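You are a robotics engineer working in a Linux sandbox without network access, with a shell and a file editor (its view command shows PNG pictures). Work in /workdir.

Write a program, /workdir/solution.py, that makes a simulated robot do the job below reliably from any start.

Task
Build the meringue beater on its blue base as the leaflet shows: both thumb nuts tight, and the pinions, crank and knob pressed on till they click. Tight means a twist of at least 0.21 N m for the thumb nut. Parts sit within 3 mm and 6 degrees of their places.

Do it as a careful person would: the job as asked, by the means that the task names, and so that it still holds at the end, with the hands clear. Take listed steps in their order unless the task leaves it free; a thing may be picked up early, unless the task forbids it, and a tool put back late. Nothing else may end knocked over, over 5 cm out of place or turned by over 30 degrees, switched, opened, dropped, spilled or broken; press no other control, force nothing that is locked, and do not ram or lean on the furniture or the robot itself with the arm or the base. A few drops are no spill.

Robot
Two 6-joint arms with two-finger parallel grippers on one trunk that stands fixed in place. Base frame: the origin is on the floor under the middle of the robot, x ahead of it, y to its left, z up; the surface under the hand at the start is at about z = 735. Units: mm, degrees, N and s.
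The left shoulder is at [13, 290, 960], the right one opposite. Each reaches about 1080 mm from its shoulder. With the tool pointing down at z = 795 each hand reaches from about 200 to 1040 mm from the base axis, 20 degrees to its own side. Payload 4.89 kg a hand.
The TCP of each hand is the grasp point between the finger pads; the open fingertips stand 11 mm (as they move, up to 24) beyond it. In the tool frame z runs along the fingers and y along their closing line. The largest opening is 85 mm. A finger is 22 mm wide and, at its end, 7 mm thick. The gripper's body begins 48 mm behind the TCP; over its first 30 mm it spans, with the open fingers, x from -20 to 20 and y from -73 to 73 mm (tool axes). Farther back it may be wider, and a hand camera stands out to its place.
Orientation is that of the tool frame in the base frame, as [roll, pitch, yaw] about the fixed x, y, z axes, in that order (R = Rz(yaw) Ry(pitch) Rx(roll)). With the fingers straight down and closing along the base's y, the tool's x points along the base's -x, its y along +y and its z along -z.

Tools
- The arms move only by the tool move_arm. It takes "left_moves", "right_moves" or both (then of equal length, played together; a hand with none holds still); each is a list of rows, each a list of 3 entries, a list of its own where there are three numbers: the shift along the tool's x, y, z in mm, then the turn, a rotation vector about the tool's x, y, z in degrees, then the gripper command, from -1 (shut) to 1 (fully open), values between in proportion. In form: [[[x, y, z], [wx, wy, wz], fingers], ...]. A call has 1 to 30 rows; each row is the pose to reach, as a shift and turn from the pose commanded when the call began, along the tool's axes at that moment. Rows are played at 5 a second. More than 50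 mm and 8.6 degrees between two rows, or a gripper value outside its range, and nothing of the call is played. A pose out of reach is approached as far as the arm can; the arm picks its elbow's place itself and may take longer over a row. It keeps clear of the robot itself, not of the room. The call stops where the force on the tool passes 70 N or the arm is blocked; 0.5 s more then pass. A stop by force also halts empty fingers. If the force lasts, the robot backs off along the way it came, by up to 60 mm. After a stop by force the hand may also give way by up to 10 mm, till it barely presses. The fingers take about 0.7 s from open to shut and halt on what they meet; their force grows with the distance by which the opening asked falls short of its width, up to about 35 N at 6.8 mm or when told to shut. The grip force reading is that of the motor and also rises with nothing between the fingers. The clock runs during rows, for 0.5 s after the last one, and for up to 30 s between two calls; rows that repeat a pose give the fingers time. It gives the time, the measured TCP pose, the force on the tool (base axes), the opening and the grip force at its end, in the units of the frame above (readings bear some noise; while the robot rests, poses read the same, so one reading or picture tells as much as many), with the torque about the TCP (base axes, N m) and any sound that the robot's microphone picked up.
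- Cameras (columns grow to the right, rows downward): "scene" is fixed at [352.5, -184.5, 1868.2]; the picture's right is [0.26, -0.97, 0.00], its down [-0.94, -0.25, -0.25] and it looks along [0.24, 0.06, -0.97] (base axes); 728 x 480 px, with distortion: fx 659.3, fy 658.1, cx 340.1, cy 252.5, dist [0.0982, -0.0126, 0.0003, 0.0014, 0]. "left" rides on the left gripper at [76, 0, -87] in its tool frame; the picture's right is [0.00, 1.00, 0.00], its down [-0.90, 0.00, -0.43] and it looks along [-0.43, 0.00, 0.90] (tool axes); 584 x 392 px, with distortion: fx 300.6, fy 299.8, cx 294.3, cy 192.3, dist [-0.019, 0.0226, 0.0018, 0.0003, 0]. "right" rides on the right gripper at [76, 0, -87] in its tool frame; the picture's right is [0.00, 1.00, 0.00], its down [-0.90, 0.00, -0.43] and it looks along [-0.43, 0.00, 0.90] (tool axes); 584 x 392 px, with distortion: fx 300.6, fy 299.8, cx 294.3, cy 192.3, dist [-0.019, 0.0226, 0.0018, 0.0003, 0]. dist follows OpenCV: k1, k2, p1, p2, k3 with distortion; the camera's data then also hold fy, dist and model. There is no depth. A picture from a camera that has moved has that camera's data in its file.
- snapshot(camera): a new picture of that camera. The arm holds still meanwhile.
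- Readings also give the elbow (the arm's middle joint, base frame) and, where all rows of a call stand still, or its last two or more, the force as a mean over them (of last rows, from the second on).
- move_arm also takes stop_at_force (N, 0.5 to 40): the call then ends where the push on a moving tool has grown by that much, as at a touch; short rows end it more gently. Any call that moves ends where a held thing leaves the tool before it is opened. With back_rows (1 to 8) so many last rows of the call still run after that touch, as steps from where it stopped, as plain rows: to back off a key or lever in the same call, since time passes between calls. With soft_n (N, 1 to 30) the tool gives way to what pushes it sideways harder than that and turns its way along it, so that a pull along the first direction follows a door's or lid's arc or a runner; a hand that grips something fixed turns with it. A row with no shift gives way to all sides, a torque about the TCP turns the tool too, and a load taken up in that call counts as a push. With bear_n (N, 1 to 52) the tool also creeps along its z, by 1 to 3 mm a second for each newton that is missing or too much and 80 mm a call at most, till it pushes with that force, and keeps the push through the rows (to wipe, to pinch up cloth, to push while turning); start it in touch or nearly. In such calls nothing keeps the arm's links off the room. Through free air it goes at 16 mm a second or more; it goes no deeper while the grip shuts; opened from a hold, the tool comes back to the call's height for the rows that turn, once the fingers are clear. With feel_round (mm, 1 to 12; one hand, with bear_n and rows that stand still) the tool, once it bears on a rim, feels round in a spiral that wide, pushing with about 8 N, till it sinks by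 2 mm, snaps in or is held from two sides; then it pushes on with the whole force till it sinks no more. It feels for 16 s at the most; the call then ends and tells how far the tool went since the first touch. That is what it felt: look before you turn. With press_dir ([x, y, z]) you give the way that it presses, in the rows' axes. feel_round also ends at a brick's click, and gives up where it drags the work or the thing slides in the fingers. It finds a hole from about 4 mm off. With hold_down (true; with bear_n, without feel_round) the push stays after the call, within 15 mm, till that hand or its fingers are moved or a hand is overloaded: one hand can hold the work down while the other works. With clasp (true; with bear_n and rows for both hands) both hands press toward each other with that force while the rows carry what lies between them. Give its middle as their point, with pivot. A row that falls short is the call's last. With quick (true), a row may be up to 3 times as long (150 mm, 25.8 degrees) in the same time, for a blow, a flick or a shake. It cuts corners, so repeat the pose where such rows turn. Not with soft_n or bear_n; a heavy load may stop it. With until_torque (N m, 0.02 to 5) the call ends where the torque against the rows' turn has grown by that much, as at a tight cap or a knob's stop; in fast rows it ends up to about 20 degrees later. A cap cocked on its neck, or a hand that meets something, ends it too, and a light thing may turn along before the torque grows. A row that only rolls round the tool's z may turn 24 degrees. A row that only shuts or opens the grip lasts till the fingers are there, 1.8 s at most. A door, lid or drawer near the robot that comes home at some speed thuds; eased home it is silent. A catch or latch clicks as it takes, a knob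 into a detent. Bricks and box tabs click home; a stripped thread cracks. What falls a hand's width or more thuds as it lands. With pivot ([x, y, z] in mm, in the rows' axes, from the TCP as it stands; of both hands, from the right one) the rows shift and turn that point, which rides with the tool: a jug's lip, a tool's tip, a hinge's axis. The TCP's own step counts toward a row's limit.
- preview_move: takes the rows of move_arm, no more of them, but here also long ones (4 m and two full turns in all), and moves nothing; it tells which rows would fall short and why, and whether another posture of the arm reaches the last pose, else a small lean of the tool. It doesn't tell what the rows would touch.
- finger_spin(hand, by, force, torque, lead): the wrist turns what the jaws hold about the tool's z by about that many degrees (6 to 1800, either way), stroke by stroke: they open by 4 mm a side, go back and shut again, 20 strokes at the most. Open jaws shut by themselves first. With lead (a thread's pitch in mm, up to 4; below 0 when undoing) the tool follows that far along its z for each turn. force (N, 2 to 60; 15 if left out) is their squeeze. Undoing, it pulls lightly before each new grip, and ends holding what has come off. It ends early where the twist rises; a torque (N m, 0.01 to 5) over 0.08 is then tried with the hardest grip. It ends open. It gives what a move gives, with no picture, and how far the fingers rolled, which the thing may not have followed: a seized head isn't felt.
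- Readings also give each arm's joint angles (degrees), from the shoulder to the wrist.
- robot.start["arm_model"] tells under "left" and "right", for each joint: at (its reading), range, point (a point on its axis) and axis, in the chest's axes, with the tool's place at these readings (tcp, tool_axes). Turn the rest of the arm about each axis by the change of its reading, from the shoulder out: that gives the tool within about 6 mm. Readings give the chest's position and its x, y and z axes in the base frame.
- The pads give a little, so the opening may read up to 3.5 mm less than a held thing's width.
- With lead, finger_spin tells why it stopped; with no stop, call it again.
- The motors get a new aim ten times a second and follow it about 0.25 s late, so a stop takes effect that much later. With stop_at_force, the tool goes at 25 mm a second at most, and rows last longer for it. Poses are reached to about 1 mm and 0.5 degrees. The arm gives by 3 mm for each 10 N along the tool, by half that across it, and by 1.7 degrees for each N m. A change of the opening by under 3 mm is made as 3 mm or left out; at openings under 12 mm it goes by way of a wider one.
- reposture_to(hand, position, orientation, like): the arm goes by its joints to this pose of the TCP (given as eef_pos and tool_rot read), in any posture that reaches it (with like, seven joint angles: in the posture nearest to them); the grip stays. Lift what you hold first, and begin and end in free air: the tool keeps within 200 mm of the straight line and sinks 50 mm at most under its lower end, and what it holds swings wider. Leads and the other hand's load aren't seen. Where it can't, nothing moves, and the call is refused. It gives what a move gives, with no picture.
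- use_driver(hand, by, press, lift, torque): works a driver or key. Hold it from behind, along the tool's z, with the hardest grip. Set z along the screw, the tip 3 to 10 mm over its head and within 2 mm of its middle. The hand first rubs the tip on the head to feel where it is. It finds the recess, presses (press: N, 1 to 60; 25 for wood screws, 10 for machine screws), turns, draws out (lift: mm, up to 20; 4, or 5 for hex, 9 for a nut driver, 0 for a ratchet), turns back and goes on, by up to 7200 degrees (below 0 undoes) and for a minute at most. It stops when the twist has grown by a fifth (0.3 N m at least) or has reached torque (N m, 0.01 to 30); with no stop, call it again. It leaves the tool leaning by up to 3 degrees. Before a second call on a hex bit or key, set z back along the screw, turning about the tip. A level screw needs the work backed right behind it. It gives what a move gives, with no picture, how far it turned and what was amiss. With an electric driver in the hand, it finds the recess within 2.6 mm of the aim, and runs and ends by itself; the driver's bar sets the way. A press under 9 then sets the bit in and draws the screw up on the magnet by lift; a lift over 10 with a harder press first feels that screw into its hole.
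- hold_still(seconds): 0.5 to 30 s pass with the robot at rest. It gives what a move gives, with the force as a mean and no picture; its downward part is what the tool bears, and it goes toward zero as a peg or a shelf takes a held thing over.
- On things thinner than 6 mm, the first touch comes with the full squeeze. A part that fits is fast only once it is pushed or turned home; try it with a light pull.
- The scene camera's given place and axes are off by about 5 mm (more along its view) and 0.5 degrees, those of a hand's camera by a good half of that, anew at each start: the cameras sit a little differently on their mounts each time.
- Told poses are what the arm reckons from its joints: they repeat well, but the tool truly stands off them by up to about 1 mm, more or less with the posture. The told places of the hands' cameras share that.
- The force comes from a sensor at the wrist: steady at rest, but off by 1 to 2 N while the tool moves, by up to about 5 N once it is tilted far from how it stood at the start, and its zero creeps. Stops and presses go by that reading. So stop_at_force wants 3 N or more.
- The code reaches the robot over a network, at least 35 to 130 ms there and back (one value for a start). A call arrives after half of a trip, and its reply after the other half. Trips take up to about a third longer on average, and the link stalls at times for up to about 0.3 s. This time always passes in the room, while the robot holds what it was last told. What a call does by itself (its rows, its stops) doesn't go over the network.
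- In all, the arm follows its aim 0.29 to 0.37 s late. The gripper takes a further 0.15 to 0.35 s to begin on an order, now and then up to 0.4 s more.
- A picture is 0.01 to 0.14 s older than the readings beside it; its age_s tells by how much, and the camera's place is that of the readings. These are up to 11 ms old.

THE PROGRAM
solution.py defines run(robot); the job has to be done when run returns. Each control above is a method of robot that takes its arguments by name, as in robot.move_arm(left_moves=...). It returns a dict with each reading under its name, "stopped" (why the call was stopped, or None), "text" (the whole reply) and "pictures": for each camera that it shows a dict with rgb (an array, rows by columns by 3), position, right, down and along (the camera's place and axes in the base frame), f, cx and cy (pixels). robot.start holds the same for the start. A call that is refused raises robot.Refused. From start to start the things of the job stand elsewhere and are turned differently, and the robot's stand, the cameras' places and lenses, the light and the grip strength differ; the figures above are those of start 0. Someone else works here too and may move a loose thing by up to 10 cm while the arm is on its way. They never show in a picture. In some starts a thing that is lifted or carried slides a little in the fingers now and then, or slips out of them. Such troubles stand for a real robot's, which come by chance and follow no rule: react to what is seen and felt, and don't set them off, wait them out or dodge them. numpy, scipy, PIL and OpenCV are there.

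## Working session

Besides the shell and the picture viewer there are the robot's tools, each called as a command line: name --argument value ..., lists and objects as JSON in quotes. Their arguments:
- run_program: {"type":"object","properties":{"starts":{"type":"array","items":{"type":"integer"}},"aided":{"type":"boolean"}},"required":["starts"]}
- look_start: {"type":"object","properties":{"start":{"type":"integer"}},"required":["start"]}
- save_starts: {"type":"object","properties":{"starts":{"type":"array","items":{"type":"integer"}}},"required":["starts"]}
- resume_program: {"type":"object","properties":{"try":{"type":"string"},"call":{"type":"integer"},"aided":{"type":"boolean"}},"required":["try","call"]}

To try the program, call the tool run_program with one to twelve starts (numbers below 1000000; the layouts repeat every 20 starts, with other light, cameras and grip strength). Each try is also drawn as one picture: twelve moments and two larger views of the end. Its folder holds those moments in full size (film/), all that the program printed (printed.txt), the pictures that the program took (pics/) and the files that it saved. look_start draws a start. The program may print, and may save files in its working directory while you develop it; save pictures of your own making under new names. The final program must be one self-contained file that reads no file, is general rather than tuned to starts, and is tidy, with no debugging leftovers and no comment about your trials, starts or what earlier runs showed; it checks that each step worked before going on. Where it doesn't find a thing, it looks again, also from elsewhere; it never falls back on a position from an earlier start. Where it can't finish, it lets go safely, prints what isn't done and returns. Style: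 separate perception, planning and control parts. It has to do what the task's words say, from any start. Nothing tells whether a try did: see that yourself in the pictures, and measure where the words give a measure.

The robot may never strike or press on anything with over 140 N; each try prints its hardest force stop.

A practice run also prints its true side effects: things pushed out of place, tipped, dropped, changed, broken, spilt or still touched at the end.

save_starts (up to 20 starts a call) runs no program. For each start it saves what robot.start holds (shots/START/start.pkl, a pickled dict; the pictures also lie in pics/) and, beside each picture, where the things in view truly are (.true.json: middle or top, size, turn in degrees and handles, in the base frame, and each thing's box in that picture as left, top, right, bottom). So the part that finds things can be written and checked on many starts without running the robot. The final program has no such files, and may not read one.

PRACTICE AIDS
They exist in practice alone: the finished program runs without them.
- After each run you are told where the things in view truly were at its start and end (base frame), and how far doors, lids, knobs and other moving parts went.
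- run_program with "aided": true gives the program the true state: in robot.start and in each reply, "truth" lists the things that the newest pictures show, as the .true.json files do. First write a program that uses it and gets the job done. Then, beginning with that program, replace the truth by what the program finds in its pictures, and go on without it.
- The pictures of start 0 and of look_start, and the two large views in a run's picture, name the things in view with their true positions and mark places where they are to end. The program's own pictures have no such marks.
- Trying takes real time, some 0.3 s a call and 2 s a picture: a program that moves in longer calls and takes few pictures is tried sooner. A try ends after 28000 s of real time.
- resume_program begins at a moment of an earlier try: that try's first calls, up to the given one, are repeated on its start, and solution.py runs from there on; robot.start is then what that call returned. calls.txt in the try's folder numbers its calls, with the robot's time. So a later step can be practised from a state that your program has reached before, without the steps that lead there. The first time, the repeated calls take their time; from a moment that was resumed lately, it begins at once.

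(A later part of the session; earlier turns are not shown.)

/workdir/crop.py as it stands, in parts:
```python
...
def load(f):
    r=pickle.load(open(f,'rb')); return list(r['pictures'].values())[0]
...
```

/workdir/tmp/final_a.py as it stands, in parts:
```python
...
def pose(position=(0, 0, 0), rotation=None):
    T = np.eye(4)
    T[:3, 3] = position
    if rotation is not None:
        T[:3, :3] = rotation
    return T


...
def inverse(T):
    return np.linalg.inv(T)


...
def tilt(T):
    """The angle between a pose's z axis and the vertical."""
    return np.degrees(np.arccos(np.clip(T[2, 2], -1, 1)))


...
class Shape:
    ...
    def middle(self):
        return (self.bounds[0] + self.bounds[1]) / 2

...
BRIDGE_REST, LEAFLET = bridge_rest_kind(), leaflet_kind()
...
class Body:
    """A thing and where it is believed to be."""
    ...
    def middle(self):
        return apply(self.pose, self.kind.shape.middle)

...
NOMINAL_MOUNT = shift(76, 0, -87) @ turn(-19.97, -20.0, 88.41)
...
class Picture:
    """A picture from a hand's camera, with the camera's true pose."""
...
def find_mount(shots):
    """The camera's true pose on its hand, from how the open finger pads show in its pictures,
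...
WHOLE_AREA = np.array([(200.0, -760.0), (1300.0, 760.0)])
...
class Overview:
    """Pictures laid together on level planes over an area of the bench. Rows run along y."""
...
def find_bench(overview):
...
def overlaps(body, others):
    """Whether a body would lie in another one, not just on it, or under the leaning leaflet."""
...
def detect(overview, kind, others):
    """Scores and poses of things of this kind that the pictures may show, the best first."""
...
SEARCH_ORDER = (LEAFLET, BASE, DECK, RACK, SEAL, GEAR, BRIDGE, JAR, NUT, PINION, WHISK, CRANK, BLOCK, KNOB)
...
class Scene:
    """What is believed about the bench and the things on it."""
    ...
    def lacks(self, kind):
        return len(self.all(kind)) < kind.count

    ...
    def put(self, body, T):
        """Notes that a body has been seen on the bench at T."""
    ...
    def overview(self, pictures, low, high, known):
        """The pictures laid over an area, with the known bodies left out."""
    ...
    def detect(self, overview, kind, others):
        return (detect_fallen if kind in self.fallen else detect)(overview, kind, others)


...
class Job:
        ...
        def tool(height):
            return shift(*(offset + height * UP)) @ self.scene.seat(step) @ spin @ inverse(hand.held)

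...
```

```bash
cd /workdir && cat src/20_parts.py
```

```text
# ----------------------------------------------------------------------------
# The things of the job. A part's frame has its origin under its axis, with z
# up, x along the line of the posts and y toward the back as it sits in the
# finished beater.
# ----------------------------------------------------------------------------

BENCH_Z = 735.0
PLATE_Z, DECK_Z = 14.8, 140.5       # the tops of the base's plate and of the deck
POST_X = 82.0
WHISK_X, WHISK_Y = 21.0, -12.0
GEAR_Y = 19.7
CRANK_THROW = 48.0
RACK_HOLE_X = 34.0
PAD_WIDTH, PAD_LENGTH, PAD_THICKNESS = 22.0, 37.5, 7.5
FULL_OPENING = 85.2


def fingertip(opening):
    """How far the fingertips stand beyond the TCP."""
    return float(np.interp(opening, [0, 10, 21, 32, 43, 54, 64, 75, 85.3],
                           [24.1, 24.4, 24.2, 23.4, 22.1, 20.2, 17.8, 14.6, 10.9]))


@dataclass(eq=False)
class Grip:
    """A way to hold a part."""
    held: np.ndarray        # the part's pose in the tool frame
    point: tuple            # of the part, between the pads
    width: float
    opening: float          # of the jaws on the way in and out
    lean: float             # of the tool, from the part's axis
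    risk: float

    def spun(self, held):
        """The same grip on a round part that is turned about its axis."""
        return replace(self, held=held, point=apply(inverse(held) @ self.held, self.point))

    def cramped(self):
        """Forms of it for where there is little room: barely open, or with the edges of the pads."""
        return [replace(self, held=shift(x) @ self.held, opening=self.width + 7, risk=self.risk + 8)
                for x in (0, 6, -6)]


def grips(point, width, depths, closing=90.0, room=16.0, flips=(0,), risk=0.0, aside=0.0, axis=np.eye(4)):
    """Grips on a point of a part. depths: for each lean, how far the point lies inside the fingertips.
    aside: how far it lies toward a leaning pad's lower corner. axis: turns the direction from which the leans count."""
    result = []
    for flip, (lean, depth) in product(flips, depths.items()):
        for signed in sorted({lean, -lean}):
            tool = shift(*point) @ axis @ turn(z=closing - 90 + flip) @ turn(y=180 + signed)
            tool = tool @ shift(np.sign(signed) * aside, 0, depth - fingertip(width))
            result.append(Grip(inverse(tool), point, width, min(width + room, FULL_OPENING), lean, risk))
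    return result


def pressing(height, y=0, opening=0):
    """The fingertips, upright on a part's top."""
    return grips((0, y, height), opening, {0: 0}, room=0)[0]


@dataclass(eq=False)
class Rest:
    """A way in which a part stays on the bench."""
    pose: np.ndarray        # above a point of the bench
    level: float            # the height at which its colour shows
    period: float = 360.0   # it looks the same after this turn; 0 where it is round
    risk: float = None      # of setting it down this way; None where that is never done
    depth: float = 1.0      # how far above `level` it adds to the coloured patch
    tips: tuple = (0,)      # it falls into this rest when let go at these angles about its x axis
    backdrop: float = 0.0   # known things up to this height may show behind it


@dataclass(eq=False)
class Kind:
    name: str
    shape: Shape
    colour: str
    rests: list
    sure: float             # the score from which a sighting of it is believed
    count: int = 1
    round: bool = False
    grips: list = field(default_factory=list)
    tumbles: list = field(default_factory=list)     # further rests, which it takes only by a fall
    turning: list = field(default_factory=list)     # further grips, good only for turning it over
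    marks: dict = field(default_factory=dict)       # points just under its skin whose colours tell which way up it is
    drag: Grip = None                               # how it is slid away from where it cannot be taken
    leniency: float = 0.88                          # the share of `sure` that is enough in a close look

    @cached_property
    def landings(self):
        """All rests that a fall may end in: on the bench, on the base's plate or on the deck."""
        least = 0 if self.colour in ('blue', 'rough') else PLATE_Z
        return [replace(rest, pose=shift(z=floor) @ rest.pose, level=rest.level + floor, backdrop=max(floor, least) + 6)
                for rest in self.rests + self.tumbles for floor in (0, PLATE_Z, DECK_Z)]


def lying(shape, roll):
    """The pose in which a shape rests on the bench once it is turned by `roll`."""
    x, y, _ = apply(roll, shape.middle)
    return shift(-x, -y, -apply(roll, shape.skin)[:, 2].min()) @ roll


def teeth(count, root, tip):
    middle = (root + tip) / 2
    tooth = np.array([(root, -1.58), (middle, -1.58), (tip, -0.8), (tip, 0.8), (middle, 1.58), (root, 1.58)])
    return np.vstack([tooth @ turn(z=360 * k / count)[:2, :2].T for k in range(count)])


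def base_kind():
    shape = Shape(3.0).extruded(hull(*[(i * 80, j * 40, 26) for i in (1, -1) for j in (1, -1)]), 3, PLATE_Z)
    shape.turned([(52.4, 14.8), (55, 14.8), (55, 20.6), (52.4, 20.6)], rims=(1, 2, 3), sides=False)
    for x in (POST_X, -POST_X):
        shape.turned([(0, 14.8), (10, 14.8), (9, 20.7), (6.9, 20.7), (6.9, 132), (3.9, 132), (3.9, 186.8),
                      (2.8, 188), (0, 188)], rims=(1, 2, 4, 6), x=x)
    by_post = [grip for x, closing in product((POST_X, -POST_X), range(0, 180, 15))
               for grip in grips((x, 0, 42), 13.8, {44: 6}, closing, flips=(0, 180))]
    return Kind('base', shape, 'blue', [Rest(pose(), 14, 180)], 1.15, grips=by_post)


def jar_kind():
    shape = Shape(3.0).turned([(0, 0), (49.5, 0), (50, 112), (47.5, 112), (47, 4), (0, 4)], sides=False)
    for z, radius in ((30.6, 49.5), (55.6, 49.5), (81.7, 49.5), (110.5, 49.5)):
        shape.line(circle(0, 0, radius), z)
    return Kind('jar', shape, 'glass', [Rest(pose(), 110.5, 0, 0)], 0.52, round=True,
                grips=grips((0, 48.1, 100), 4, {0: 14, 15: 14, 30: 14}, room=22, flips=(0, 180)))


def seal_kind():
    shape = Shape(2.5).turned([(45.5, 7), (50.5, 7), (50.5, 0), (53, 0), (53, 12), (45.5, 12)],
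                              rims=(0, 3, 4, 5))
    return Kind('seal', shape, 'red', [Rest(pose(), 11, 0, 0, tips=(0, 70))], 1.05, round=True,
                grips=grips((0, 48.6, 9), 8.8, {0: 6.5, 15: 4.5}, room=13, flips=(0, 180)),
                tumbles=[Rest(lying(shape, turn(y=180)), 8, 0)],
                turning=grips((0, 48.6, 2), 8.8, {125: -2}, room=16, flips=(0, 180)))


def deck_kind():
    outline = hull((POST_X, 0, 13), (-POST_X, 0, 13), (0, 0, 56.5))
    shape = Shape(2.5).extruded(outline, 0, 8, [(x, WHISK_Y, 17.5) for x in (WHISK_X, -WHISK_X)])
    for x in (POST_X, -POST_X):
        shape.turned([(5.7, 8), (10.5, 8), (10.5, 34), (5.7, 34)], rims=(1, 2, 3), x=x)
    shape.turned([(5.2, 8), (8.3, 8), (8.3, 18), (5.2, 18)], rims=(1, 2, 3), y=GEAR_Y)
    return Kind('deck', shape, 'blue', [Rest(pose(), 7, risk=0)], 1.15,
                grips=grips((0, WHISK_Y, 4), 14.5, {0: 2.5}, closing=0, room=9, flips=(0, 180))
                + grips((0, GEAR_Y, 14), 16.6, {0: 4.5, 20: 1}, flips=(0, 180), risk=6))


def whisk_kind():
    shape = Shape(1.5).turned([(0, 0), (6, 1), (13, 14), (15, 27), (13.7, 39), (3, 68), (0, 68)], sides=False)
    shape.turned([(0, 68), (2.5, 68), (2.5, 107.5), (15.3, 107.5), (16.6, 109), (16.6, 115.5), (20.1, 115.5),
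                  (20.1, 118.3), (7, 118.3), (7, 123.3), (4, 123.3), (4, 138.6), (2.8, 140), (0, 140)],
                 rims=(3, 6, 7, 8, 9, 11))
    rests = [Rest(pose(), 117, 0, 15), Rest(lying(shape, turn(y=86.7)), 20, risk=1),
             Rest(lying(shape, turn(y=93)), 24)]
    return Kind('whisk', shape, 'grey', rests, 0.95, 2, True,
                grips((0, 0, 132), 8, {0: 7, 15: 6, 30: 3.8, 42: 1.9})
                + grips((0, 0, 88), 5, {87: 12, 107: 11}, risk=1))


def pinion_kind():
    outline = teeth(11, 7.7, 12.35)
    shape = Shape(0.8).extruded(outline, 0, 10, [(0, 0, 4.7)])
    shape.ribs = np.array([(x, y, z) for x, y in outline[norm(outline) > 12] for z in np.arange(0.4, 10, 0.8)])
    shape.turned([(4.7, 10), (8, 10), (8, 16), (4.7, 16)], rims=(2, 3))
    tumbles = [Rest(lying(shape, turn(y=180)), 15, 360 / 11),
               Rest(shift(z=-1.5) @ lying(shape, turn(y=90)), 6, risk=1, depth=14),
               Rest(shift(z=-1.4) @ lying(shape, turn(y=111)), 6, depth=14)]
    return Kind('pinion', shape, 'yellow', [Rest(pose(), 9, 360 / 11, 0, tips=(0, 20))], 0.6, 2, True,
                grips((0, 0, 7), 21, {0: 5, 15: 4, 30: 3.1, 42: 2.4}, aside=5.5), tumbles,
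                grips((0, 0, 6), 21, {65: 0.5}) + grips((0, 0, 5), 21, {90: 5, 135: 2.5}))


def gear_kind():
    holes = [(x, y, 4.5) for x, y in circle(0, 0, 15.47, 6)]
    shape = Shape(1.2).extruded(teeth(30, 25.25, 28.9), 15.4, 24.2, holes)
    shape.turned([(0, 0), (4, 0), (4, 15.4), (0, 15.4)])
    shape.turned([(0, 24.2), (5.5, 24.2), (5.5, 41.6), (3.53, 42.6), (3.53, 55), (2.5, 56), (0, 56)], rims=(1, 2, 4))
    rests = [Rest(pose(), 23, 60, 8), Rest(lying(shape, turn(y=31.8)), 8, risk=2, depth=26),
             Rest(lying(shape, turn(y=129)), 6, depth=42)]
    return Kind('gear', shape, 'red', rests, 0.6, round=True,
                grips=grips((0, 0, 35), 11, {0: 8.5, 15: 6, 30: 3.8}) + grips((0, 0, 41), 11, {85: 10}, risk=2),
                turning=grips((0, 0, 19.8), 54.5, {0: 4, 32: 6, 72: 5, 88: 5}))


def bridge_kind():
    outline = hull((POST_X, 0, 12.1), (-POST_X, 0, 12.1), (0, GEAR_Y, 15.8))
    shape = Shape(2.0).extruded(outline, 0, 6, [(POST_X, 0, 5.75), (-POST_X, 0, 5.75), (0, GEAR_Y, 6.4)])
    by_arm = [grip for side in (1, -1) for x, y, width, skew in ((45, 5.2, 38, 8), (88, 0, 25.4, 0))
              for grip in grips((side * x, y, 3), width, {0: 1.8}, 90 - side * skew, 12, (0, 180), risk=x / 10)]
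    return Kind('bridge', shape, 'grey', [Rest(shift(z=16), 21), Rest(pose(), 5, risk=0)], 1.25,
                grips=grips((0, 11.7, 3), 47.6, {0: 5, 15: 3}, flips=(0, 180))
                + grips((0, 11.7, 3), 47.6, {0: 1.8}, flips=(0, 180), risk=2), turning=by_arm, drag=pressing(6, y=6))


def nut_kind():
    shape = Shape(1.0).turned([(3.9, 0), (7, 0), (7, 6), (13.8, 6), (13.8, 15.2), (13, 16), (3.9, 16)], rims=(3, 4, 6))
    tumbles = [Rest(lying(shape, turn(y=180)), 9, 0), Rest(lying(shape, turn(y=90)), 8, risk=1, depth=16),
               Rest(lying(shape, turn(y=40)), 6, depth=16)]
    marks = {'yellow': rings((5.5, 0.7), (6.3, 3)), 'grey': rings((6, 15.3), (11, 15.3), (10.5, 6.7), (13.1, 11))}
    return Kind('nut', shape, 'grey', [Rest(pose(), 15, 0, 0)], 1.15, 2, True,
                grips((0, 0, 11), 27.6, {0: 8, 15: 6, 30: 4}), tumbles,
                grips((0, 0, 11), 27.6, {45: 2.5, 90: 6}) + grips((0, 0, 6), 27.6, {135: 1.5}), marks)


def crank_kind():
    shape = Shape(1.0).turned([(4.4, 0), (10, 0), (10, 19), (8.6, 20), (0, 20)], rims=(0, 1, 2))
    shape.extruded(rectangle(8.7, -5.1, CRANK_THROW - 6.2, 5.1), 0, 7.8)
    shape.turned([(0, 0), (8, 0), (8, 9), (2.4, 9), (2.4, 26), (0, 26)], rims=(1, 2, 4), x=CRANK_THROW)
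    sides = [Rest(lying(shape, turn(x=90 * s) @ turn(z=-2.4 * s)), 10, risk=1) for s in (1, -1)]
    upright = grips((0, 0, 11), 20, {0: 8.5, 15: 6}, flips=(0, 180))
    slanted = grips((0, 0, 21.3), 20, {70: 4.8}, closing=0, room=12, flips=(0, 180), risk=1)
    endwise = [grip for side in (90, -90)
               for grip in grips((0, 0, 10), 20, {0: 7.5, 22: 4}, flips=(0, 180), risk=1, axis=turn(x=side))]
    inverted = Rest(shift(z=-1) @ lying(shape, turn(y=189)), 18, risk=2, depth=6)
    turning = (grips((23, 0, 4.5), 66, {90: 4, 127: 1}, closing=0, room=14, flips=(0, 180), aside=2.5)
               + grips((0, 0, 9), 20, {171: 4}, flips=(0, 180)))
    return Kind('crank', shape, 'grey', sides + [Rest(pose(), 7, risk=0, tips=(0, 22, -22))], 1.2,
                grips=upright + slanted + endwise, tumbles=[inverted], turning=turning, leniency=0.72)


def knob_kind():
    shape = Shape(1.0).turned([(3, 0), (8.3, 0), (8, 5.8), (11.65, 18), (12.5, 25), (10.5, 32.1), (5, 35.3), (0, 36)],
                              rims=(0, 1, 5))
    depths = {0: 12, 20: 9, 40: 4.6, 55: 6.5, 62: 6.5, 68: 8.3, 75: 8, 82: 10, 93: 9, 105: 7}
    return Kind('knob', shape, 'rough', [Rest(lying(shape, turn(y=81.5)), 13, risk=1), Rest(pose(), 25, 0, 3)],
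                0.9, round=True, grips=grips((0, 0, 24), 25, depths))


def rack_kind():
    shape = Shape(4.0).extruded(rectangle(-67.5, -38, 67.5, 38), 0, 7)
    shape.extruded(rectangle(-67.5, -26, 67.5, 26), 122, 130, [(x, 0, 17.7) for x in (RACK_HOLE_X, -RACK_HOLE_X)])
    for x in (-67.5, 60.5):
        shape.extruded(rectangle(x, -26, x + 7, 26), 7, 122, edges=False, corners=True)
    return Kind('rack', shape, 'grey', [Rest(pose(), 6, 180)], 0.95)


def block_kind():
    shape = Shape(2.0).extruded(rectangle(-23, -23, 23, 23), 0, 18, [(0, 0, 4.5)])
    return Kind('block', shape, 'wood', [Rest(pose(), 17, 90)], 1.15)


def bridge_rest_kind():
    shape = Shape(3.0).extruded(rectangle(-104, -15, 104, 27), 0, 5)
    for x in (-61, 49):
        shape.extruded(rectangle(x, -15, x + 12, 27), 5, 16)
    return Kind('bridge rest', shape, 'wood', [], np.inf)


def leaflet_kind():
    shape = Shape(8.0).extruded(rectangle(-210.5, 0, 210.5, 300), -3, 0)
    return Kind('leaflet', shape, 'foreign', [Rest(shift(z=4.5) @ turn(x=60), 4, depth=250)], 1.2)


BASE, JAR, SEAL, DECK, WHISK = base_kind(), jar_kind(), seal_kind(), deck_kind(), whisk_kind()
PINION, GEAR, BRIDGE, NUT = pinion_kind(), gear_kind(), bridge_kind(), nut_kind()
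CRANK, KNOB, RACK, BLOCK = crank_kind(), knob_kind(), rack_kind(), block_kind()
BRIDGE_REST, LEAFLET = bridge_rest_kind(), leaflet_kind()


@dataclass(eq=False)
class Body:
    """A thing and where it is believed to be."""
    kind: Kind
    pose: np.ndarray
    built_in: bool = False

    @property
    def middle(self):
        return apply(self.pose, self.kind.shape.middle)

    @property
    def loose(self):
        """Whether it is a part that still waits to be built in."""
        return bool(self.kind.grips) and not self.built_in

    def distance(self, points, reach=np.inf):
        return self.kind.shape.distance(apply(inverse(self.pose), points), reach)


@dataclass(eq=False)
class Step:
    """One part of the leaflet."""
    name: str
    kind: Kind
    seat: tuple             # of the part's origin, in the frame of the base
    rise: float             # this far above its seat it is still free of the beater
    slack: float = 2.5      # this far above its seat it may come to rest when lowered
    host: str = None        # the earlier part that it is centred on, where not the base
    probe: bool = False     # it would swing in the fingers if dragged, so it is tried at several spots instead
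    push: float = 0.0       # with this force it is pushed down before it is let go
    bed: Grip = None        # how it is pushed down afterwards, where it fits snugly
    press: Grip = None      # how it is pressed till it clicks
    screw: Grip = None      # how it is screwed tight


STEPS = [
    Step('jar', JAR, (0, 0, 15), 12),
    Step('seal', SEAL, (0, 0, 120), 14, 8, 'jar', bed=pressing(12, opening=FULL_OPENING)),
    Step('deck', DECK, (0, 0, 132), 63, 2.5, push=17),
    Step('left whisk', WHISK, (-WHISK_X, WHISK_Y, 24.5), 123, 3, 'deck'),
    Step('right whisk', WHISK, (WHISK_X, WHISK_Y, 24.5), 123, 3, 'deck'),
    Step('left pinion', PINION, (-WHISK_X, WHISK_Y, 148), 23, 5, 'left whisk', press=pressing(16)),
    Step('right pinion', PINION, (WHISK_X, WHISK_Y, 148), 23, 5, 'right whisk', press=pressing(16)),
    Step('drive gear', GEAR, (0, GEAR_Y, 134), 23, 3, 'deck'),
    Step('bridge', BRIDGE, (0, 0, 166), 31, 3),
    Step('left thumb nut', NUT, (-POST_X, 0, 172), 23, 11, screw=NUT.grips[0]),
    Step('right thumb nut', NUT, (POST_X, 0, 172), 23, 11, screw=NUT.grips[0]),
    Step('crank', CRANK, (0, GEAR_Y, 176), 21, 7, 'bridge', press=pressing(20)),
    Step('knob', KNOB, (CRANK_THROW, GEAR_Y, 185), 24, 8, 'crank', probe=True, press=pressing(36)),
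]
STEP_NAMED = {step.name: step for step in STEPS}


def finger_blocks(opening):
    """The corners, in the tool frame, of convex blocks that make up the fingers."""
    y, tip = opening / 2, fingertip(opening)
    pad = rectangle(y, tip - PAD_LENGTH, y + PAD_THICKNESS, tip)
    bone = rectangle(y + 6, tip - 40, y + 14, tip - 6)
    links = [(y - 1, tip - 42), (y + 14, tip - 37), (y + 34, tip - 45), (y / 2 + 54, -66), (y / 2 - 1, -66)]
    return [np.array([(x, side * u, v) for u, v in outline for x in (-half, half)])
            for outline, half in ((pad, PAD_WIDTH / 2), (bone, 8), (links, 19)) for side in (1, -1)]
```

```bash
cd /workdir && cat src/30_vision.py
```

```text
# ----------------------------------------------------------------------------
# Perception, part 1: fitting the edges of a known shape to pictures
# ----------------------------------------------------------------------------

NOMINAL_MOUNT = shift(76, 0, -87) @ turn(-19.97, -20.0, 88.41)
RAY_STEPS = np.r_[np.arange(0.9, 10, 0.9), np.arange(10, 50, 2.5), np.arange(50, 230, 5)]


def in_sight(eye, points, bodies):
    """Which points have no opaque body between them and the eye."""
    seen, sight = np.ones(len(points), bool), unit(eye - points)
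    for body in bodies:
        if body.kind is JAR:
            continue
        offset = body.middle - points
        along = np.maximum((offset * sight).sum(1), 0)
        near = seen & (norm(offset - sight * along[:, None]) < body.kind.shape.size / 2)
        if near.any():
            rays = points[near, None] + sight[near, None] * RAY_STEPS[:, None]
            seen[near] = body.distance(rays.reshape(-1, 3), 1.0).reshape(near.sum(), -1).min(1) > -0.3
    return seen


class Picture:
    """A picture from a hand's camera, with the camera's true pose."""

    def __init__(self, data, tool, mount, opening):
        self.data, self.tool, self.camera, self.opening = data, tool, tool @ mount, opening
        rgb = data['rgb'].astype(np.float32)
        self.height, self.width = rgb.shape[:2]
        self.image = cv2.GaussianBlur(rgb, (0, 0), 0.7) * np.float32(110 / max(np.median(rgb[:220]), 20))

    @property
    def eye(self):
        return self.camera[:3, 3]

    def project(self, points):
        local = (points - self.eye) @ self.camera[:3, :3]
        depth = np.maximum(local[..., 2], 1.0)
        x, y = np.clip(local[..., 0] / depth, -2, 2), np.clip(local[..., 1] / depth, -2, 2)
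        k1, k2, p1, p2, k3 = self.data['dist']
        r = x * x + y * y
        scale = 1 + r * (k1 + r * (k2 + r * k3))
        return np.stack([self.data['cx'] + self.data['f'] * (x * scale + 2 * p1 * x * y + p2 * (r + 2 * x * x)),
                         self.data['cy'] + self.data['fy'] * (y * scale + p1 * (r + 2 * y * y) + 2 * p2 * x * y)], -1)

    def contains(self, pixels, margin=3):
        return ((pixels >= margin) & (pixels <= (self.width - 1 - margin, self.height - 1 - margin))).all(-1)

    def sample(self, layer, pixels, how=cv2.INTER_LINEAR):
        pixels = np.asarray(pixels, np.float32)
        return cv2.remap(layer, pixels[..., 0], pixels[..., 1], how, borderMode=cv2.BORDER_REPLICATE)

    @cached_property
    def unmasked(self):
        """1 at the pixels that the fingers leave free, 0 elsewhere."""
        mask = np.ones((self.height, self.width), np.float32)
        for corners in finger_blocks(self.opening):
            outline = cv2.convexHull(self.project(apply(self.tool, corners)).astype(np.float32))
            cv2.fillConvexPoly(mask, np.round(outline).astype(np.int32), 0)
        return cv2.erode(mask, np.ones((5, 5), np.uint8))

    def visible(self, points, bodies):
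        """Which points lie in the picture and behind neither the fingers nor the given bodies."""
        pixels = self.project(points)
        seen = self.contains(pixels) & (self.sample(self.unmasked, pixels[None])[0] > 0.5)
        seen[seen] = in_sight(self.eye, points[seen], bodies)
        return seen

    @cached_property
    def ridges(self):
        """Thin bright lines, as on the jar."""
        bright = self.image[..., 1:].mean(2)
        return bright - cv2.morphologyEx(bright, cv2.MORPH_OPEN, np.ones((7, 7), np.uint8))

    @cached_property
    def directions(self):
        """At each pixel, the doubled direction of an edge there, as a vector of length below one."""
        gx, gy = (cv2.Sobel(self.image, cv2.CV_32F, *order) / 8 for order in ((1, 0), (0, 1)))
        xx, yy, xy = (cv2.GaussianBlur((a * b).sum(2), (0, 0), 0.7) for a, b in ((gx, gx), (gy, gy), (gx, gy)))
        return np.dstack([xx - yy, 2 * xy]) / (xx + yy + 30)[..., None]

    def normals(self, points, tangents):
        pixels = self.project(points)
        along = unit(self.project(points + 0.1 * tangents) - pixels)
        return pixels, along[:, ::-1] * (1, -1)

    def find_edges(self, pixels, normals, reach, ridge=False):
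        """How far along each normal the best edge lies, and a weight for it."""
        offsets = np.arange(-reach - 1, reach + 1.01, 0.25)
        line = pixels[:, None] + normals[:, None] * offsets[:, None]
        side = normals[:, None, ::-1] * (0.7, -0.7)
        layer = self.ridges if ridge else self.image
        profile = sum(self.sample(layer, line + k * side, cv2.INTER_CUBIC) for k in (-1, 0, 1)) / 3
        strength = profile[:, 2:-2] if ridge else norm(profile[:, 4:] - profile[:, :-4])
        offsets = offsets[3:-3]
        before, here, after = strength[:, :-2], strength[:, 1:-1], strength[:, 2:]
        merit = np.where((here >= before) & (here > after), np.minimum(here, 25 + here / 4), 0)
        merit = merit * np.exp(-(offsets / reach) ** 2)
        rows, best = np.arange(len(pixels)), merit.argmax(1)
        a, b, c = before[rows, best], here[rows, best], after[rows, best]
        offset = offsets[best] + 0.125 * (a - c) / np.minimum(a - 2 * b + c, -1e-6)
        return np.clip(offset, -reach, reach), (merit[rows, best] > 4) * np.minimum(b / 20, 1)


def outline_in(picture, kind, T, others=(), limit=600):
    """Those edge points of a thing at T that the picture shows, and their directions, in its own frame."""
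    points, tangents = kind.shape.edges(apply(inverse(T), picture.eye))
    keep = np.unique(np.linspace(0, len(points) - 1, min(len(points), limit)).astype(int))
    points, tangents = points[keep], tangents[keep]
    seen = picture.visible(apply(T, points), [Body(kind, T)] + list(others))
    return points[seen], tangents[seen]


def edge_rows(picture, points, tangents, centre, reach, ridge=False):
    """Least-squares rows: how a shift and a turn about `centre` would move points onto their edges."""
    pixels, normals = picture.normals(points, tangents)
    offset, weight = picture.find_edges(pixels, normals, reach, ridge)
    slope = np.stack([((picture.project(points + 0.05 * axis) - pixels) * normals).sum(1) / 0.05
                      for axis in np.eye(3)], 1)
    return np.c_[slope, np.radians(np.cross(points - centre, slope))], offset, weight


def robust_step(rows, offset, weight, reach, stiffness, pull):
    """The step that best meets the edges, outliers aside, against a prior that pulls back."""
    step = np.zeros(6)
    for width in (reach, reach / 2, reach / 3):
        w = weight / (1 + ((offset - rows @ step) / width) ** 2) ** 2 / 0.7 ** 2
        step = np.linalg.solve(rows.T @ (rows * w[:, None]) + stiffness, rows.T @ (w * offset) + stiffness @ pull)
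    return step


def fit(bodies, pictures, freedom, others=(), reaches=(4, 3, 2, 1.5, 1.5), axes=np.eye(3), centre=None):
    """The motion that best lays the bodies, as one rigid group, on the pictures' edges.

    freedom: how far they may be off, as three shifts and three turns along `axes`."""
    frame = np.kron(np.eye(2), axes)
    stiffness = frame @ np.diag(1 / np.maximum(freedom, 1e-3) ** 2) @ frame.T
    centre = bodies[0].middle if centre is None else centre
    motion, outlines = pose(), []
    for index, reach in enumerate(reaches):
        if index % 2 == 0:
            moved = [Body(b.kind, motion @ b.pose) for b in bodies]
            outlines = [(picture, body, *outline_in(picture, body.kind, now.pose,
                                                    [b for b in moved if b is not now] + list(others)))
                        for picture in pictures for body, now in zip(bodies, moved)]
        here = apply(motion, centre)
        found = [edge_rows(picture, apply(motion @ body.pose, points), tangents @ (motion @ body.pose)[:3, :3].T,
                           here, reach, body.kind is JAR)
                 for picture, body, points, tangents in outlines if len(points)]
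        if not found:
            break
        pull = -np.r_[here - centre, rotation_vector(motion)]
        step = robust_step(*(np.concatenate(column) for column in zip(*found)), reach, stiffness, pull)
        motion = shift(*step[:3]) @ about(here, turn(*step[3:])) @ motion
    return motion


def agreement(directions, normals):
    """How well each row of sampled edge directions agrees with the expected normals."""
    nx, ny = normals.T
    return (directions[..., 0] * (nx * nx - ny * ny) + directions[..., 1] * 2 * nx * ny).mean(1)


def edge_scores(picture, kind, T, others=(), shifts=np.zeros((1, 3)), blur=0.0, limit=600):
    """How well the picture's edges bear out the thing at each shift from T, and from how many points."""
    points, tangents = outline_in(picture, kind, T, others, limit)
    if len(points) < 8:
        return np.zeros(len(shifts)), 0
    points = apply(T, points)
    pixels, normals = picture.normals(points, tangents @ T[:3, :3].T)
    slopes = np.stack([picture.project(points + axis) - pixels for axis in np.eye(3)])
    pixels = pixels + np.tensordot(shifts, slopes, 1)
    layer = picture.ridges if kind is JAR else picture.directions
    values = picture.sample(cv2.GaussianBlur(layer, (0, 0), blur) if blur else layer, pixels)
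    if kind is JAR:
        return (values / (values + 10)).mean(1), len(points)
    return agreement(values, normals), len(points)


def support(kind, T, pictures, others=()):
    """How well the pictures bear out the thing at T: about 0 where it is not, up to 1."""
    found = [edge_scores(picture, kind, T, others) for picture in pictures]
    return sum(score[0] * count for score, count in found) / (sum(count for _, count in found) + 10)


def search(kind, T, pictures, others, radius, turns=(0,), spins=(0,), step=1.5, keep=1):
    """The best poses, by the pictures' edges, among level shifts and turns of T and spins about its own axis."""
    grid = np.arange(-int(radius / step), int(radius / step) + 1) * step
    shifts = np.array([(x, y, 0) for x in grid for y in grid if np.hypot(x, y) <= radius + 1e-6])
    results = []
    for angle, spin in product(turns, spins):
        turned = about(apply(T, kind.shape.middle), turn(z=angle)) @ T @ turn(z=spin)
        found = [edge_scores(picture, kind, turned, others, shifts, 0.8, 260) for picture in pictures]
        scores = sum(score * count for score, count in found) / (sum(count for _, count in found) + 10)
        results.append((scores.max(), shift(*shifts[scores.argmax()]) @ turned))
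    return [T for _, T in sorted(results, key=lambda result: -result[0])[:keep]]


def pad_edges():
    """Points and directions of the edges of the fully open finger pads, in the tool frame."""
    segments = [((11, 43.96, -24), (11, 43.96, 6)), ((11, 49.04, -24), (11, 49.04, 0)),
                ((-11, 42.56, -22), (-11, 42.56, 5)), ((-6, 42.56, 10.93), (6, 42.56, 10.93)),
                ((11, 44.6, 7.28), (11, 48.4, 7.28)), ((11, 44.6, -26.59), (11, 48.4, -26.59))]
    points, tangents = [], []
    for segment, count in zip(segments, (16, 14, 16, 10, 8, 8)):
        for side in (1, -1):
            a, b = np.array(segment) * (1, side, 1)
            points.append(np.linspace(a, b, count))
            tangents.append(np.tile(unit(b - a), (count, 1)))
    return np.vstack(points), np.vstack(tangents)


def find_mount(shots):
    """The camera's true pose on its hand, from how the open finger pads show in its pictures,
    and the share of the pads' edges that bear it out."""
    data = dict(shots[0], rgb=np.mean([shot['rgb'] for shot in shots], axis=0))
    picture = Picture(data, pose(), NOMINAL_MOUNT, FULL_OPENING)
    points, tangents = pad_edges()
    offsets = np.array(list(product(np.arange(-10, 10.1, 0.8), repeat=3)))
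    scores = agreement(picture.sample(cv2.GaussianBlur(picture.directions, (0, 0), 1.5),
                                      picture.project(points - offsets[:, None])), picture.normals(points, tangents)[1])
    stiffness = np.diag(1 / np.array([4, 4, 4, 0.3, 0.3, 0.3]) ** 2)
    results = []
    for offset in offsets[np.argsort(-scores)[:60:5]]:
        picture.camera = shift(*offset) @ NOMINAL_MOUNT
        for reach in (5, 4, 3, 2, 1.5, 1.5, 1.5):
            rows, miss, weight = edge_rows(picture, points, tangents, picture.eye, reach)
            pull = np.r_[picture.eye - NOMINAL_MOUNT[:3, 3], rotation_vector(picture.camera @ inverse(NOMINAL_MOUNT))]
            step = robust_step(rows, miss, 4 * weight, reach, stiffness, pull)
            picture.camera = shift(*-step[:3]) @ about(picture.eye, turn(*-step[3:])) @ picture.camera
        results.append((picture.camera, float((weight * (np.abs(miss) < 0.4)).mean())))
    return max(results, key=lambda result: result[1])
```

```bash
cd /workdir && cat src/40_planning.py
```

```text
# ----------------------------------------------------------------------------
# Planning, part 1: what an arm reaches and what it would touch
# ----------------------------------------------------------------------------

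ROW_SHIFT, ROW_TURN = 46.0, 8.0
FAR = 60.0                  # gaps wider than this all count the same
TRAVEL_HEIGHT = 235.0       # an empty hand's long ways pass this far above the bench
CARRY_HEIGHT = 60.0         # and a load's this far, just clear of the small parts
RAISE = np.array([0, 0, 1, 0, 0, 0])        # the arm's coordinate that only lifts the tool
BACK_OFF = 60.0             # the hand waits this far back along its fingers
STRAIGHT = 20.0             # and covers so much of that way exactly along them
TRUNK = np.array([130.0, 330.0, 905.0])     # how far the robot's body reaches ahead, aside and up


class Arm:
    """An arm's kinematics. Its six coordinates are the azimuth of its plane, the wrist's radius and
    height in that plane, the tool's elevation in the plane and sway out of it, and the tool's roll."""

    UPPER_ARM, FOREARM, OFFSET, WRIST, HAND, STRETCH = 425.0, 392.0, 134.0, 100.0, 242.0, 811.0
    RADII = np.r_[62.0, 62, 66, 66, 66, 66, 68, 56, 54, 54, 54, 56, 60, 70, 56]

    def __init__(self, side):
        self.side = side
        self.root = np.array([60.0, 420.0 * side, 960.0])

    @staticmethod
    def axes(azimuth, elevation):
        """Outward along the plane, across it, and along the middle link of the wrist."""
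        out = np.stack([np.cos(azimuth), np.sin(azimuth), np.zeros_like(azimuth)], -1)
        return out, np.cross(UP, out), np.cos(elevation)[:, None] * out + np.sin(elevation)[:, None] * UP

    def coordinates(self, tools):
        x, z = tools[:, :3, 0], tools[:, :3, 2]
        d = tools[:, :3, 3] - self.HAND * z - self.root
        azimuth = np.arctan2(d[:, 1], d[:, 0]) + np.arcsin(self.side * self.OFFSET / np.maximum(norm(d[:, :2]), 135))
        elevation = np.arctan2(z[:, 0] * np.cos(azimuth) + z[:, 1] * np.sin(azimuth), -z[:, 2])
        out, across, link = self.axes(azimuth, elevation)
        wrist = d - self.WRIST * link
        sway = np.arcsin(np.clip((z * across).sum(1), -1, 1))
        roll = np.arctan2((x * np.cross(z, link)).sum(1), -(x * link).sum(1))
        return np.c_[np.degrees(azimuth), (wrist * out).sum(1), wrist[:, 2], np.degrees([elevation, sway, roll]).T]

    def tools(self, q):
        out, across, link = self.axes(np.radians(q[:, 0]), np.radians(q[:, 3]))
        sway, roll = np.radians(q[:, 4:5]), np.radians(q[:, 5:6])
        z = np.cos(sway) * np.cross(across, link) + np.sin(sway) * across
        x = np.sin(roll) * np.cross(z, link) - np.cos(roll) * link
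        tools = np.tile(np.eye(4), (len(q), 1, 1))
        tools[:, :3, :3] = np.stack([x, np.cross(z, x), z], -1)
        tools[:, :3, 3] = (self.root + q[:, 1:2] * out + q[:, 2:3] * UP - self.side * self.OFFSET * across
                           + self.WRIST * link + self.HAND * z)
        return tools

    def reaches(self, q, leeway=0.0):
        """Which postures are within the arm's limits. Those on the way may use some of the margin."""
        stretch = np.hypot(q[:, 1], q[:, 2])
        angles = np.c_[-self.side * q[:, 0] - 55, -56 - q[:, 3], q[:, 3] - 85, np.abs(q[:, 4:]) - (58, 168)]
        return ((stretch <= self.STRETCH + 1.5 + leeway) & (stretch > 240 - 3 * leeway) & (q[:, 1] > 60 - 3 * leeway)
                & (angles < leeway).all(1))

    def effort(self, q):
        """How awkward postures are."""
        stretch = np.hypot(q[:, 1], q[:, 2])
        return (np.maximum(stretch - 760, 0) / 40 + stretch / 1000 + (q[:, 5] / 150) ** 4
                + np.maximum(-q[:, 3], 0) / 40 + np.abs(q[:, 4]) / 60)

    def balls(self, q):
        """The middles of balls, of sizes RADII, that cover the wrist and the forearm."""
        out, across, link = self.axes(np.radians(q[:, 0]), np.radians(q[:, 3]))
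        stretch = np.hypot(q[:, 1], q[:, 2])
        cosine = (self.UPPER_ARM ** 2 + stretch ** 2 - self.FOREARM ** 2) / (2 * self.UPPER_ARM * stretch)
        rise = (np.arctan2(q[:, 2], q[:, 1]) + np.arccos(np.clip(cosine, -1, 1)))[:, None]
        elbow = self.root + self.UPPER_ARM * (np.cos(rise) * out + np.sin(rise) * UP)
        first = self.root + q[:, 1:2] * out + q[:, 2:3] * UP
        second = first - self.side * self.OFFSET * across
        third = second + self.WRIST * link
        links = [(third, second, 2), (second, first, 4), (first, elbow, 7)]
        ends = np.stack([elbow, first + 0.08 * (first - elbow)], 1)
        return np.concatenate([np.linspace(*link, axis=1, endpoint=False) for link in links] + [ends], 1)

    def drawn_in(self, q):
        """The postures with the wrist drawn in as far as the arm's length demands."""
        radius = np.minimum(q[:, 1], np.sqrt(np.maximum(self.STRETCH ** 2 - q[:, 2] ** 2, 0)))
        return np.c_[q[:, 0], radius, q[:, 2:]]

    def nearest(self, tools):
        """The tool pose, or poses, drawn in likewise."""
        return self.tools(self.drawn_in(self.coordinates(tools.reshape(-1, 4, 4)))).reshape(tools.shape)

    def backed_off(self, tools):
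        return self.nearest(tools @ shift(z=-BACK_OFF))


@lru_cache(maxsize=None)
def hand_balls(opening):
    """Balls (x, y, z, radius) in the tool frame that cover the gripper and its camera."""
    y, tip = opening / 2, fingertip(opening)
    finger = [(x, y + t, tip - back, 0) for x in np.linspace(-PAD_WIDTH / 2, PAD_WIDTH / 2, 5)
              for t in (0, PAD_THICKNESS) for back in (0, 6, 14, 24, PAD_LENGTH)]
    finger += [(0, y + 6.5, tip - back, 7.5) for back in (13, 21, 29)]
    finger += [(0, y + 17, tip - 47, 18), (0, y / 2 + 30, -60, 25), (0, 45, -84, 31), (0, 15, -70, 27)]
    body = [(0, 0, -108, 45), (0, 0, -150, 48), (0, 0, -195, 50), (82, 0, -100, 30), (50, 0, -112, 23),
            (-42, 0, -102, 31)]
    return np.vstack([finger, np.array(finger) * (1, -1, 1, 1), body])


def load_balls(kind, held):
    """The same for a thing that is held."""
    skin = kind.shape.skin[::len(kind.shape.skin) // 260 + 1]
    return np.c_[apply(held, skin), np.zeros(len(skin))]


def spread(tools, balls):
    return np.einsum('pij,nj->pni', tools[:, :3, :3], balls[:, :3]) + tools[:, None, :3, 3]


def gaps_to(bodies, points, radii):
    """For each row of balls, the least gap between them and the bodies."""
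    flat, sizes = points.reshape(-1, 3), np.tile(radii, len(points))
    least = np.full(len(flat), FAR)
    for body in bodies:
        corners = apply(body.pose, body.kind.shape.corners)
        outside = np.maximum(corners.min(0) - flat, flat - corners.max(0)).max(1)
        near = np.flatnonzero(outside - sizes < least)
        if len(near):
            least[near] = np.minimum(least[near], body.distance(flat[near]) - sizes[near])
    return least.reshape(len(points), -1).min(1)


def gaps(scene, arm, tools, opening, ignore=(), leeway=0.0):
    """At each tool pose, the arm's gap to things, walls and trunk, and to the bench; -FAR out of reach."""
    q = arm.coordinates(tools)
    ok = arm.reaches(q, leeway)
    things, bench = np.full(len(q), -FAR), np.full(len(q), -FAR)
    if ok.any():
        balls = hand_balls(round(opening))
        points = np.concatenate([spread(tools[ok], balls), arm.balls(q[ok])], 1)
        radii = np.r_[balls[:, 3], arm.RADII]
        to_trunk = norm(np.maximum(np.where((0, 1, 0), np.abs(points), points) - TRUNK, 0))
        things[ok] = np.minimum(gaps_to([b for b in scene.bodies if b not in ignore], points, radii),
                                (np.minimum(scene.bench.to_walls(points), to_trunk) - radii).min(1))
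        bench[ok] = (points[..., 2] - radii).min(1) - scene.floor
    return things, bench


def distrust(scene, tools):
    """A cost for tool poses that are like those at which something has just gone wrong."""
    costs = np.zeros(len(tools))
    for T in scene.shunned:
        costs += 5 * ((np.abs(tools - T)[:, :3, :3].max((1, 2)) < 0.35) & (norm((tools - T)[:, :3, 3]) < 130))
    return costs


def load_gaps(scene, tools, load, held):
    """At each tool pose, a held body's gap to the other things and the bench."""
    points = spread(tools, load_balls(load.kind, held))
    others = [body for body in scene.bodies if body is not load]
    return np.minimum(gaps_to(others, points, np.zeros(points.shape[1])), points[..., 2].min(1) - BENCH_Z)


class Router:
    """Finds ways for an arm with its jaws at an opening, and with what they hold."""

    def __init__(self, scene, arm, opening, load=None, held=None):
        self.scene, self.arm, self.opening, self.load, self.held = scene, arm, opening, load, held
        self.balls = np.vstack([hand_balls(round(opening))] + ([load_balls(load.kind, held)] if load else []))

    def underside(self, tools):
        """How far the lowest point of the hand or its load is above the bench."""
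        return (spread(tools, self.balls)[..., 2] - self.balls[:, 3]).min(1) - BENCH_Z

    def clearance(self, tools):
        free = np.minimum(*gaps(self.scene, self.arm, tools, self.opening, [self.load], leeway=5))
        return np.minimum(free, load_gaps(self.scene, tools, self.load, self.held)) if self.load else free

    def harm(self, tools):
        """How bad a fall of the load would be: worse from high up, and near the beater or the bench's edge."""
        below = np.c_[(tools @ self.held)[:, :2, 3], np.full(len(tools), BENCH_Z)]
        room = np.minimum(self.scene.base.distance(below), self.scene.bench.to_edge(below))
        return self.underside(tools) / 40 * (3 - 2 * ramp(room, 30, 130))

    def at_height(self, q, height):
        return q + (height - self.underside(self.arm.tools(q[None]))) * RAISE

    def lift_off(self, tool):
        """The pose just above a tool pose, a little aside if need be, from which the load rises clear of things."""
        def merit(way):
            column = np.array([shift(*(way + height * UP)) @ tool for height in range(0, 170, 12)])
            return min(self.clearance(self.arm.nearest(column)).min(), 5) - norm(way[:2]) / 10

        return self.arm.nearest(shift(*max([20 * UP, *rings((5, 20), (10, 20))], key=merit)) @ tool)

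    def high_ways(self, start, goal):
        """Ways that rise, cross and sink, each as an extra cost and its corner postures."""
        ends = np.array([start, goal])
        (first, last), lowest = self.arm.coordinates(ends), self.underside(ends)
        long_way = norm((goal - start)[:2, 3]) > 160
        tops = (TRAVEL_HEIGHT, 280, 330) + ((190, 140) if long_way else (0, lowest.max(), lowest.max() + 50, 190))
        return [(100 * (long_way and top < TRAVEL_HEIGHT),
                 [first, self.at_height(first, max(top, lowest[0])), self.at_height(last, max(top, lowest[1])), last])
                for top in tops]

    def low_ways(self, start, goal):
        """Ways that turn the load and carry it close above the bench, up to a roomy place beside the goal."""
        aside = [(*(start - goal)[:2, 3], 0), *rings((170, 0), (220, 0))]
        places = np.array([shift(*way) @ goal for way in aside])
        level = CARRY_HEIGHT + self.scene.unknown_height()
        room = np.minimum(self.clearance(places), self.clearance(shift(z=level - self.underside(places)[0]) @ places))
        costs = 5 * self.harm(places) + norm((places - start)[:, :2, 3]) / 18 + norm(np.array(aside)) / 7 - room / 2
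        first, last = self.arm.coordinates(np.array([start, goal]))
        return [(0, [first, self.at_height(first, max(top, self.underside(start[None])[0])),
                     self.at_height(place, top), place, last])
                for place in [last, *self.arm.coordinates(places[np.argsort(costs)[:4]])]
                for top in (level, level + 40, level + 100)]

    @staticmethod
    def detours(ways):
        """The same ways, but the arm swings before it stretches, or after, instead of doing both at once."""
        return [(extra, [first, a, a + (b - a) * (swing, 1 - swing, 0.5, 0.5, 0.5, 0.5), b, *rest])
                for extra, (first, a, b, *rest) in ways for swing in (0, 1)]

    def pace(self, corners, goal):
        """The cost of a way, its tool poses and the row at which each is reached; None if it is not free."""
        q = np.vstack([np.linspace(a, b, int(np.abs((b - a) / (0.7, 8, 8, 2, 2, 4)).max()) + 2)
                       for a, b in zip(corners, corners[1:])])
        tools = self.arm.tools(self.arm.drawn_in(q))
        free = self.clearance(tools)
        leaving = norm((tools - tools[0])[:, :3, 3]) < 25
        if free[-1] <= 0 or (free < np.where(leaving, min(free[0] - 1, 3), min(free[-1] - 1, 3))).any():
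            return None
        steps = np.linalg.inv(tools[:-1]) @ tools[1:]
        room = np.minimum(minimum_filter1d(free, 5), 12 + norm((tools - goal)[:, :3, 3]))
        stride = np.clip(6 + 0.9 * room[1:], 6, ROW_SHIFT)
        spans = np.maximum(norm(steps[:, :3, 3]) / stride,
                           np.degrees(Rotation.from_matrix(steps[:, :3, :3]).magnitude()) / ROW_TURN)
        weights = 1 + (self.harm(tools) + 12 * ramp(-free, -30, -10) if self.load else 2 * (free < 15))
        return spans @ weights[1:], tools, np.r_[0, np.cumsum(spans + 1e-6)]

    def rows(self, start, goal):
        """Rows that lead from one tool pose to another, slowly where they pass close to something; or None."""
        ways = self.high_ways(start, goal) + (self.low_ways(start, goal) if self.load else [])
        for choice in (ways + self.detours(ways[:1]), self.detours(ways[1:])):
            paced = [(extra, way) for extra, corners in choice for way in [self.pace(corners, goal)] if way]
            if paced:
                break
        else:
            return None
        _, (_, tools, clock) = min(paced, key=lambda option: option[0] + option[1][0])
        at = np.interp(np.linspace(0, clock[-1], int(clock[-1]) + 2)[1:-1], clock, np.arange(len(clock)))
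        return [blend(tools[int(i)], tools[int(i) + 1], i % 1) for i in at] + [goal]


def viewpoints(scene, arm, point, distance, marks=None, ignore=()):
    """Tool poses, the best first, from which the open hand's camera sees a point and the marks round it."""
    azimuth = np.degrees(np.arctan2(*(point - arm.root)[1::-1]))
    sight = (turn(y=10) @ NOMINAL_MOUNT)[:3, 2]
    options = [(lean + 2 * sway, farther, turn(z=azimuth) @ turn(sway * arm.side, -lean) @ turn(z=roll) @ turn(y=180))
               for lean, sway, farther, roll in product((0, 15, 30), (0, 20), (1, 1.3, 1.7), range(-150, 151, 30))]
    tools = np.array([shift(*point) @ T @ shift(*(-sight * distance * farther - NOMINAL_MOUNT[:3, 3]))
                      for _, farther, T in options])
    free = np.min([gaps(scene, arm, tools, opening) for opening in (0, FULL_OPENING / 2, FULL_OPENING)], axis=(0, 1))
    costs = (np.array([lean / 20 + 4 * (farther - 1) for lean, farther, _ in options])
             + arm.effort(arm.coordinates(tools)) + np.maximum(30 - free, 0) / 8 + distrust(scene, tools))
    chosen = [i for i in np.argsort(costs) if free[i] > 12][:24]
    marks = point[None] if marks is None else marks
    others = [body for body in scene.bodies if body not in ignore]
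    for i in chosen:
        costs[i] += 12 * (1 - in_sight((tools[i] @ NOMINAL_MOUNT)[:3, 3], marks, others).mean())
    return [(costs[i], tools[i]) for i in sorted(chosen, key=lambda i: costs[i])]
```

```bash
cd /workdir && cp -r src tmp/src_ctx12 && cat >> dv.py <<'EOF'
def run_pics(run):
    """all hand pictures of a run without hooks, with the tool pose recovered from the told camera"""
    d=sorted(glob.glob(f'/workdir/runs/*{run}'))[-1]; told={'left':(75.76,0.13,-86.27),'right':(75.0,0.51,-85.16)}; raw=[]
    for f in sorted(glob.glob(d+'/pics/*.json')):
        n,h=f.split('/')[-1][:-5].split('_')
        if h=='scene' or int(n)==0: continue
        j=json.load(open(f)); j['rgb']=cv2.imread(f[:-4]+'png')[:,:,::-1].copy()
        R=Rotation.from_matrix(np.array([j['right'],j['down'],j['along']]).T).as_matrix()
        M=NOMINAL_MOUNT.copy(); M[:3,3]=told[h]
        raw.append((int(n),h,j,pose(j['position'],R)@inverse(M)))
    M={h:find_mount([j for n,g,j,T in raw if g==h][:3])[0] for h in told}; out=[]
    for n,h,j,T in raw:
        v=Picture(j,T,M[h],85.2); v.name=f'{n}{h[0]}'; v.n=n; v.hand=h; out.append(v)
    return out
def offline_survey(V,sc=None,verbose=True):
    sc=sc or Scene()
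    if sc.lacks(LEAFLET): sc.bench=find_bench(Overview(V,*WHOLE_AREA))
    for k in filter(sc.lacks,SEARCH_ORDER):
        r=sc.detect(sc.overview(V,*WHOLE_AREA,sc.bodies),k,sc.bodies)
        if verbose: print(k.name,k.sure,' '.join(f'{s:.2f}@{Body(k,T).middle[0]:.0f},{Body(k,T).middle[1]:.0f}t{tilt(T):.0f}' for s,T in r[:5]))
        for s,T in r:
            if sc.lacks(k) and s>=k.sure and not overlaps(Body(k,T),sc.bodies): sc.put(Body(k,T),T)
    return sc
EOF
cat > r1.py <<'EOF'
from dv import *
V=run_pics('033_start271')
print(' '.join(f'{v.name}:{v.tool[0,3]:.0f},{v.tool[1,3]:.0f},{v.tool[2,3]:.0f}' for v in V[:110]))
sc=offline_survey(V[:6])
EOF
python3 r1.py | head -c 5000
```

```text
3l:350,230,1060 6l:610,230,1059 8l:840,231,1059 14r:350,-229,1060 17r:611,-230,1060 19r:840,-230,1060 22r:951,-267,939 24r:933,-283,933 28l:830,220,947 31l:834,217,948 36l:350,230,1060 38l:610,231,1060 41l:840,230,1060 47r:350,-230,1060 52r:610,-230,1060 54r:840,-230,1060 57r:835,-301,940 59r:819,-280,939 68l:900,237,939 71l:893,208,939 76l:818,-61,1051 78l:827,-80,1055 82l:853,-136,833 97l:795,-71,1050 99l:804,-89,1055 102l:806,-70,1050 104l:815,-89,1054 108l:881,26,833 120l:783,-70,1051 122l:790,-89,1055 128r:650,-133,925 130r:628,-119,925 134r:593,-110,905 143r:806,-99,1050 146r:806,-100,873 153r:806,-99,920 160l:928,124,857 162l:916,92,857 166l:894,79,821 172l:809,-133,968 175l:810,-131,897 181l:799,-118,946 188r:853,-110,945 195r:853,-110,937 198r:832,-119,1000 200r:858,-122,1000 202r:911,-333,906 204r:899,-341,902 207r:931,-327,820 214r:841,-111,978 216r:841,-111,956 225r:841,-111,953 232l:816,294,923 234l:794,268,924 237l:778,287,943 246l:817,-79,1089 248l:837,-88,1031 255l:825,-76,967 259l:350,230,1059 261l:610,230,1060 263l:840,231,1061 268r:350,-229,1060 270r:610,-231,1060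 272r:840,-230,1060 275r:779,-336,941 277r:764,-316,940 279r:840,-333,940 281r:824,-314,939 286l:350,230,1059 289l:610,230,1061 291l:840,230,1060 296r:350,-230,1060 298r:611,-231,1060 300r:840,-230,1060 303l:349,230,1061 306l:610,231,1059 308l:839,231,1060 313r:351,-230,1062 315r:610,-231,1061 317r:839,-230,1060 319r:839,-300,940 321r:815,-283,940 327l:900,238,939 329l:876,229,939 331l:350,230,1060 333l:610,230,1061 335l:840,230,1060 340r:349,-230,1061 345r:610,-231,1061 347r:840,-229,1059 349r:781,-334,940 351r:758,-317,939 353r:840,-333,941 355r:817,-315,940 361l:350,229,1059 363l:609,230,1060 365l:840,230,1061 370r:350,-230,1060 374r:610,-230,1060 376r:840,-230,1060 384l:351,230,1060 386l:610,230,1060 388l:839,230,1060 393r:350,-229,1059 395r:611,-230,1060 397r:840,-230,1059 399r:839,-299,940 401r:814,-303,940 407l:899,237,939 409l:893,208,939
leaflet 1.2 1.36@1102,-90t60 0.67@906,-192t60 0.64@884,-15t60 0.64@1098,-94t60 0.63@911,-187t60
base 1.15 1.60@879,-100t0 0.65@927,-343t0 0.64@876,-45t0
deck 1.15 1.65@943,-329t0 1.05@943,-329t0
rack 0.95 1.45@949,272t0 0.69@948,238t0 0.57@949,306t0
seal 1.05 1.62@942,100t0
gear 0.6 0.96@638,-1t0 0.85@636,-1t32 0.83@637,1t32 0.71@647,6t129 0.67@639,0t129
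bridge 1.25 1.77@832,-340t0 1.08@834,-341t0 1.06@831,-339t0 0.85@833,-348t0 0.84@828,-307t0
jar 0.52 0.79@635,-132t0
nut 1.15 1.63@763,92t0 1.61@690,87t0 0.88@708,-345t0 0.72@743,219t0
pinion 0.6 0.99@993,-145t0 0.87@639,147t0
whisk 0.95 1.60@798,286t0 0.97@787,215t87 0.58@1071,132t0 0.51@801,-364t0 0.42@1203,101t93
crank 1.2 1.20@725,-364t90 0.95@729,-356t0 0.86@729,-362t0 0.83@727,-365t90 0.83@730,-351t90
block 1.15 1.85@738,-275t0
knob 0.9 0.95@720,-353t82 0.94@720,-353t82 0.90@843,61t81 0.89@843,61t81 0.74@734,-377t82
```

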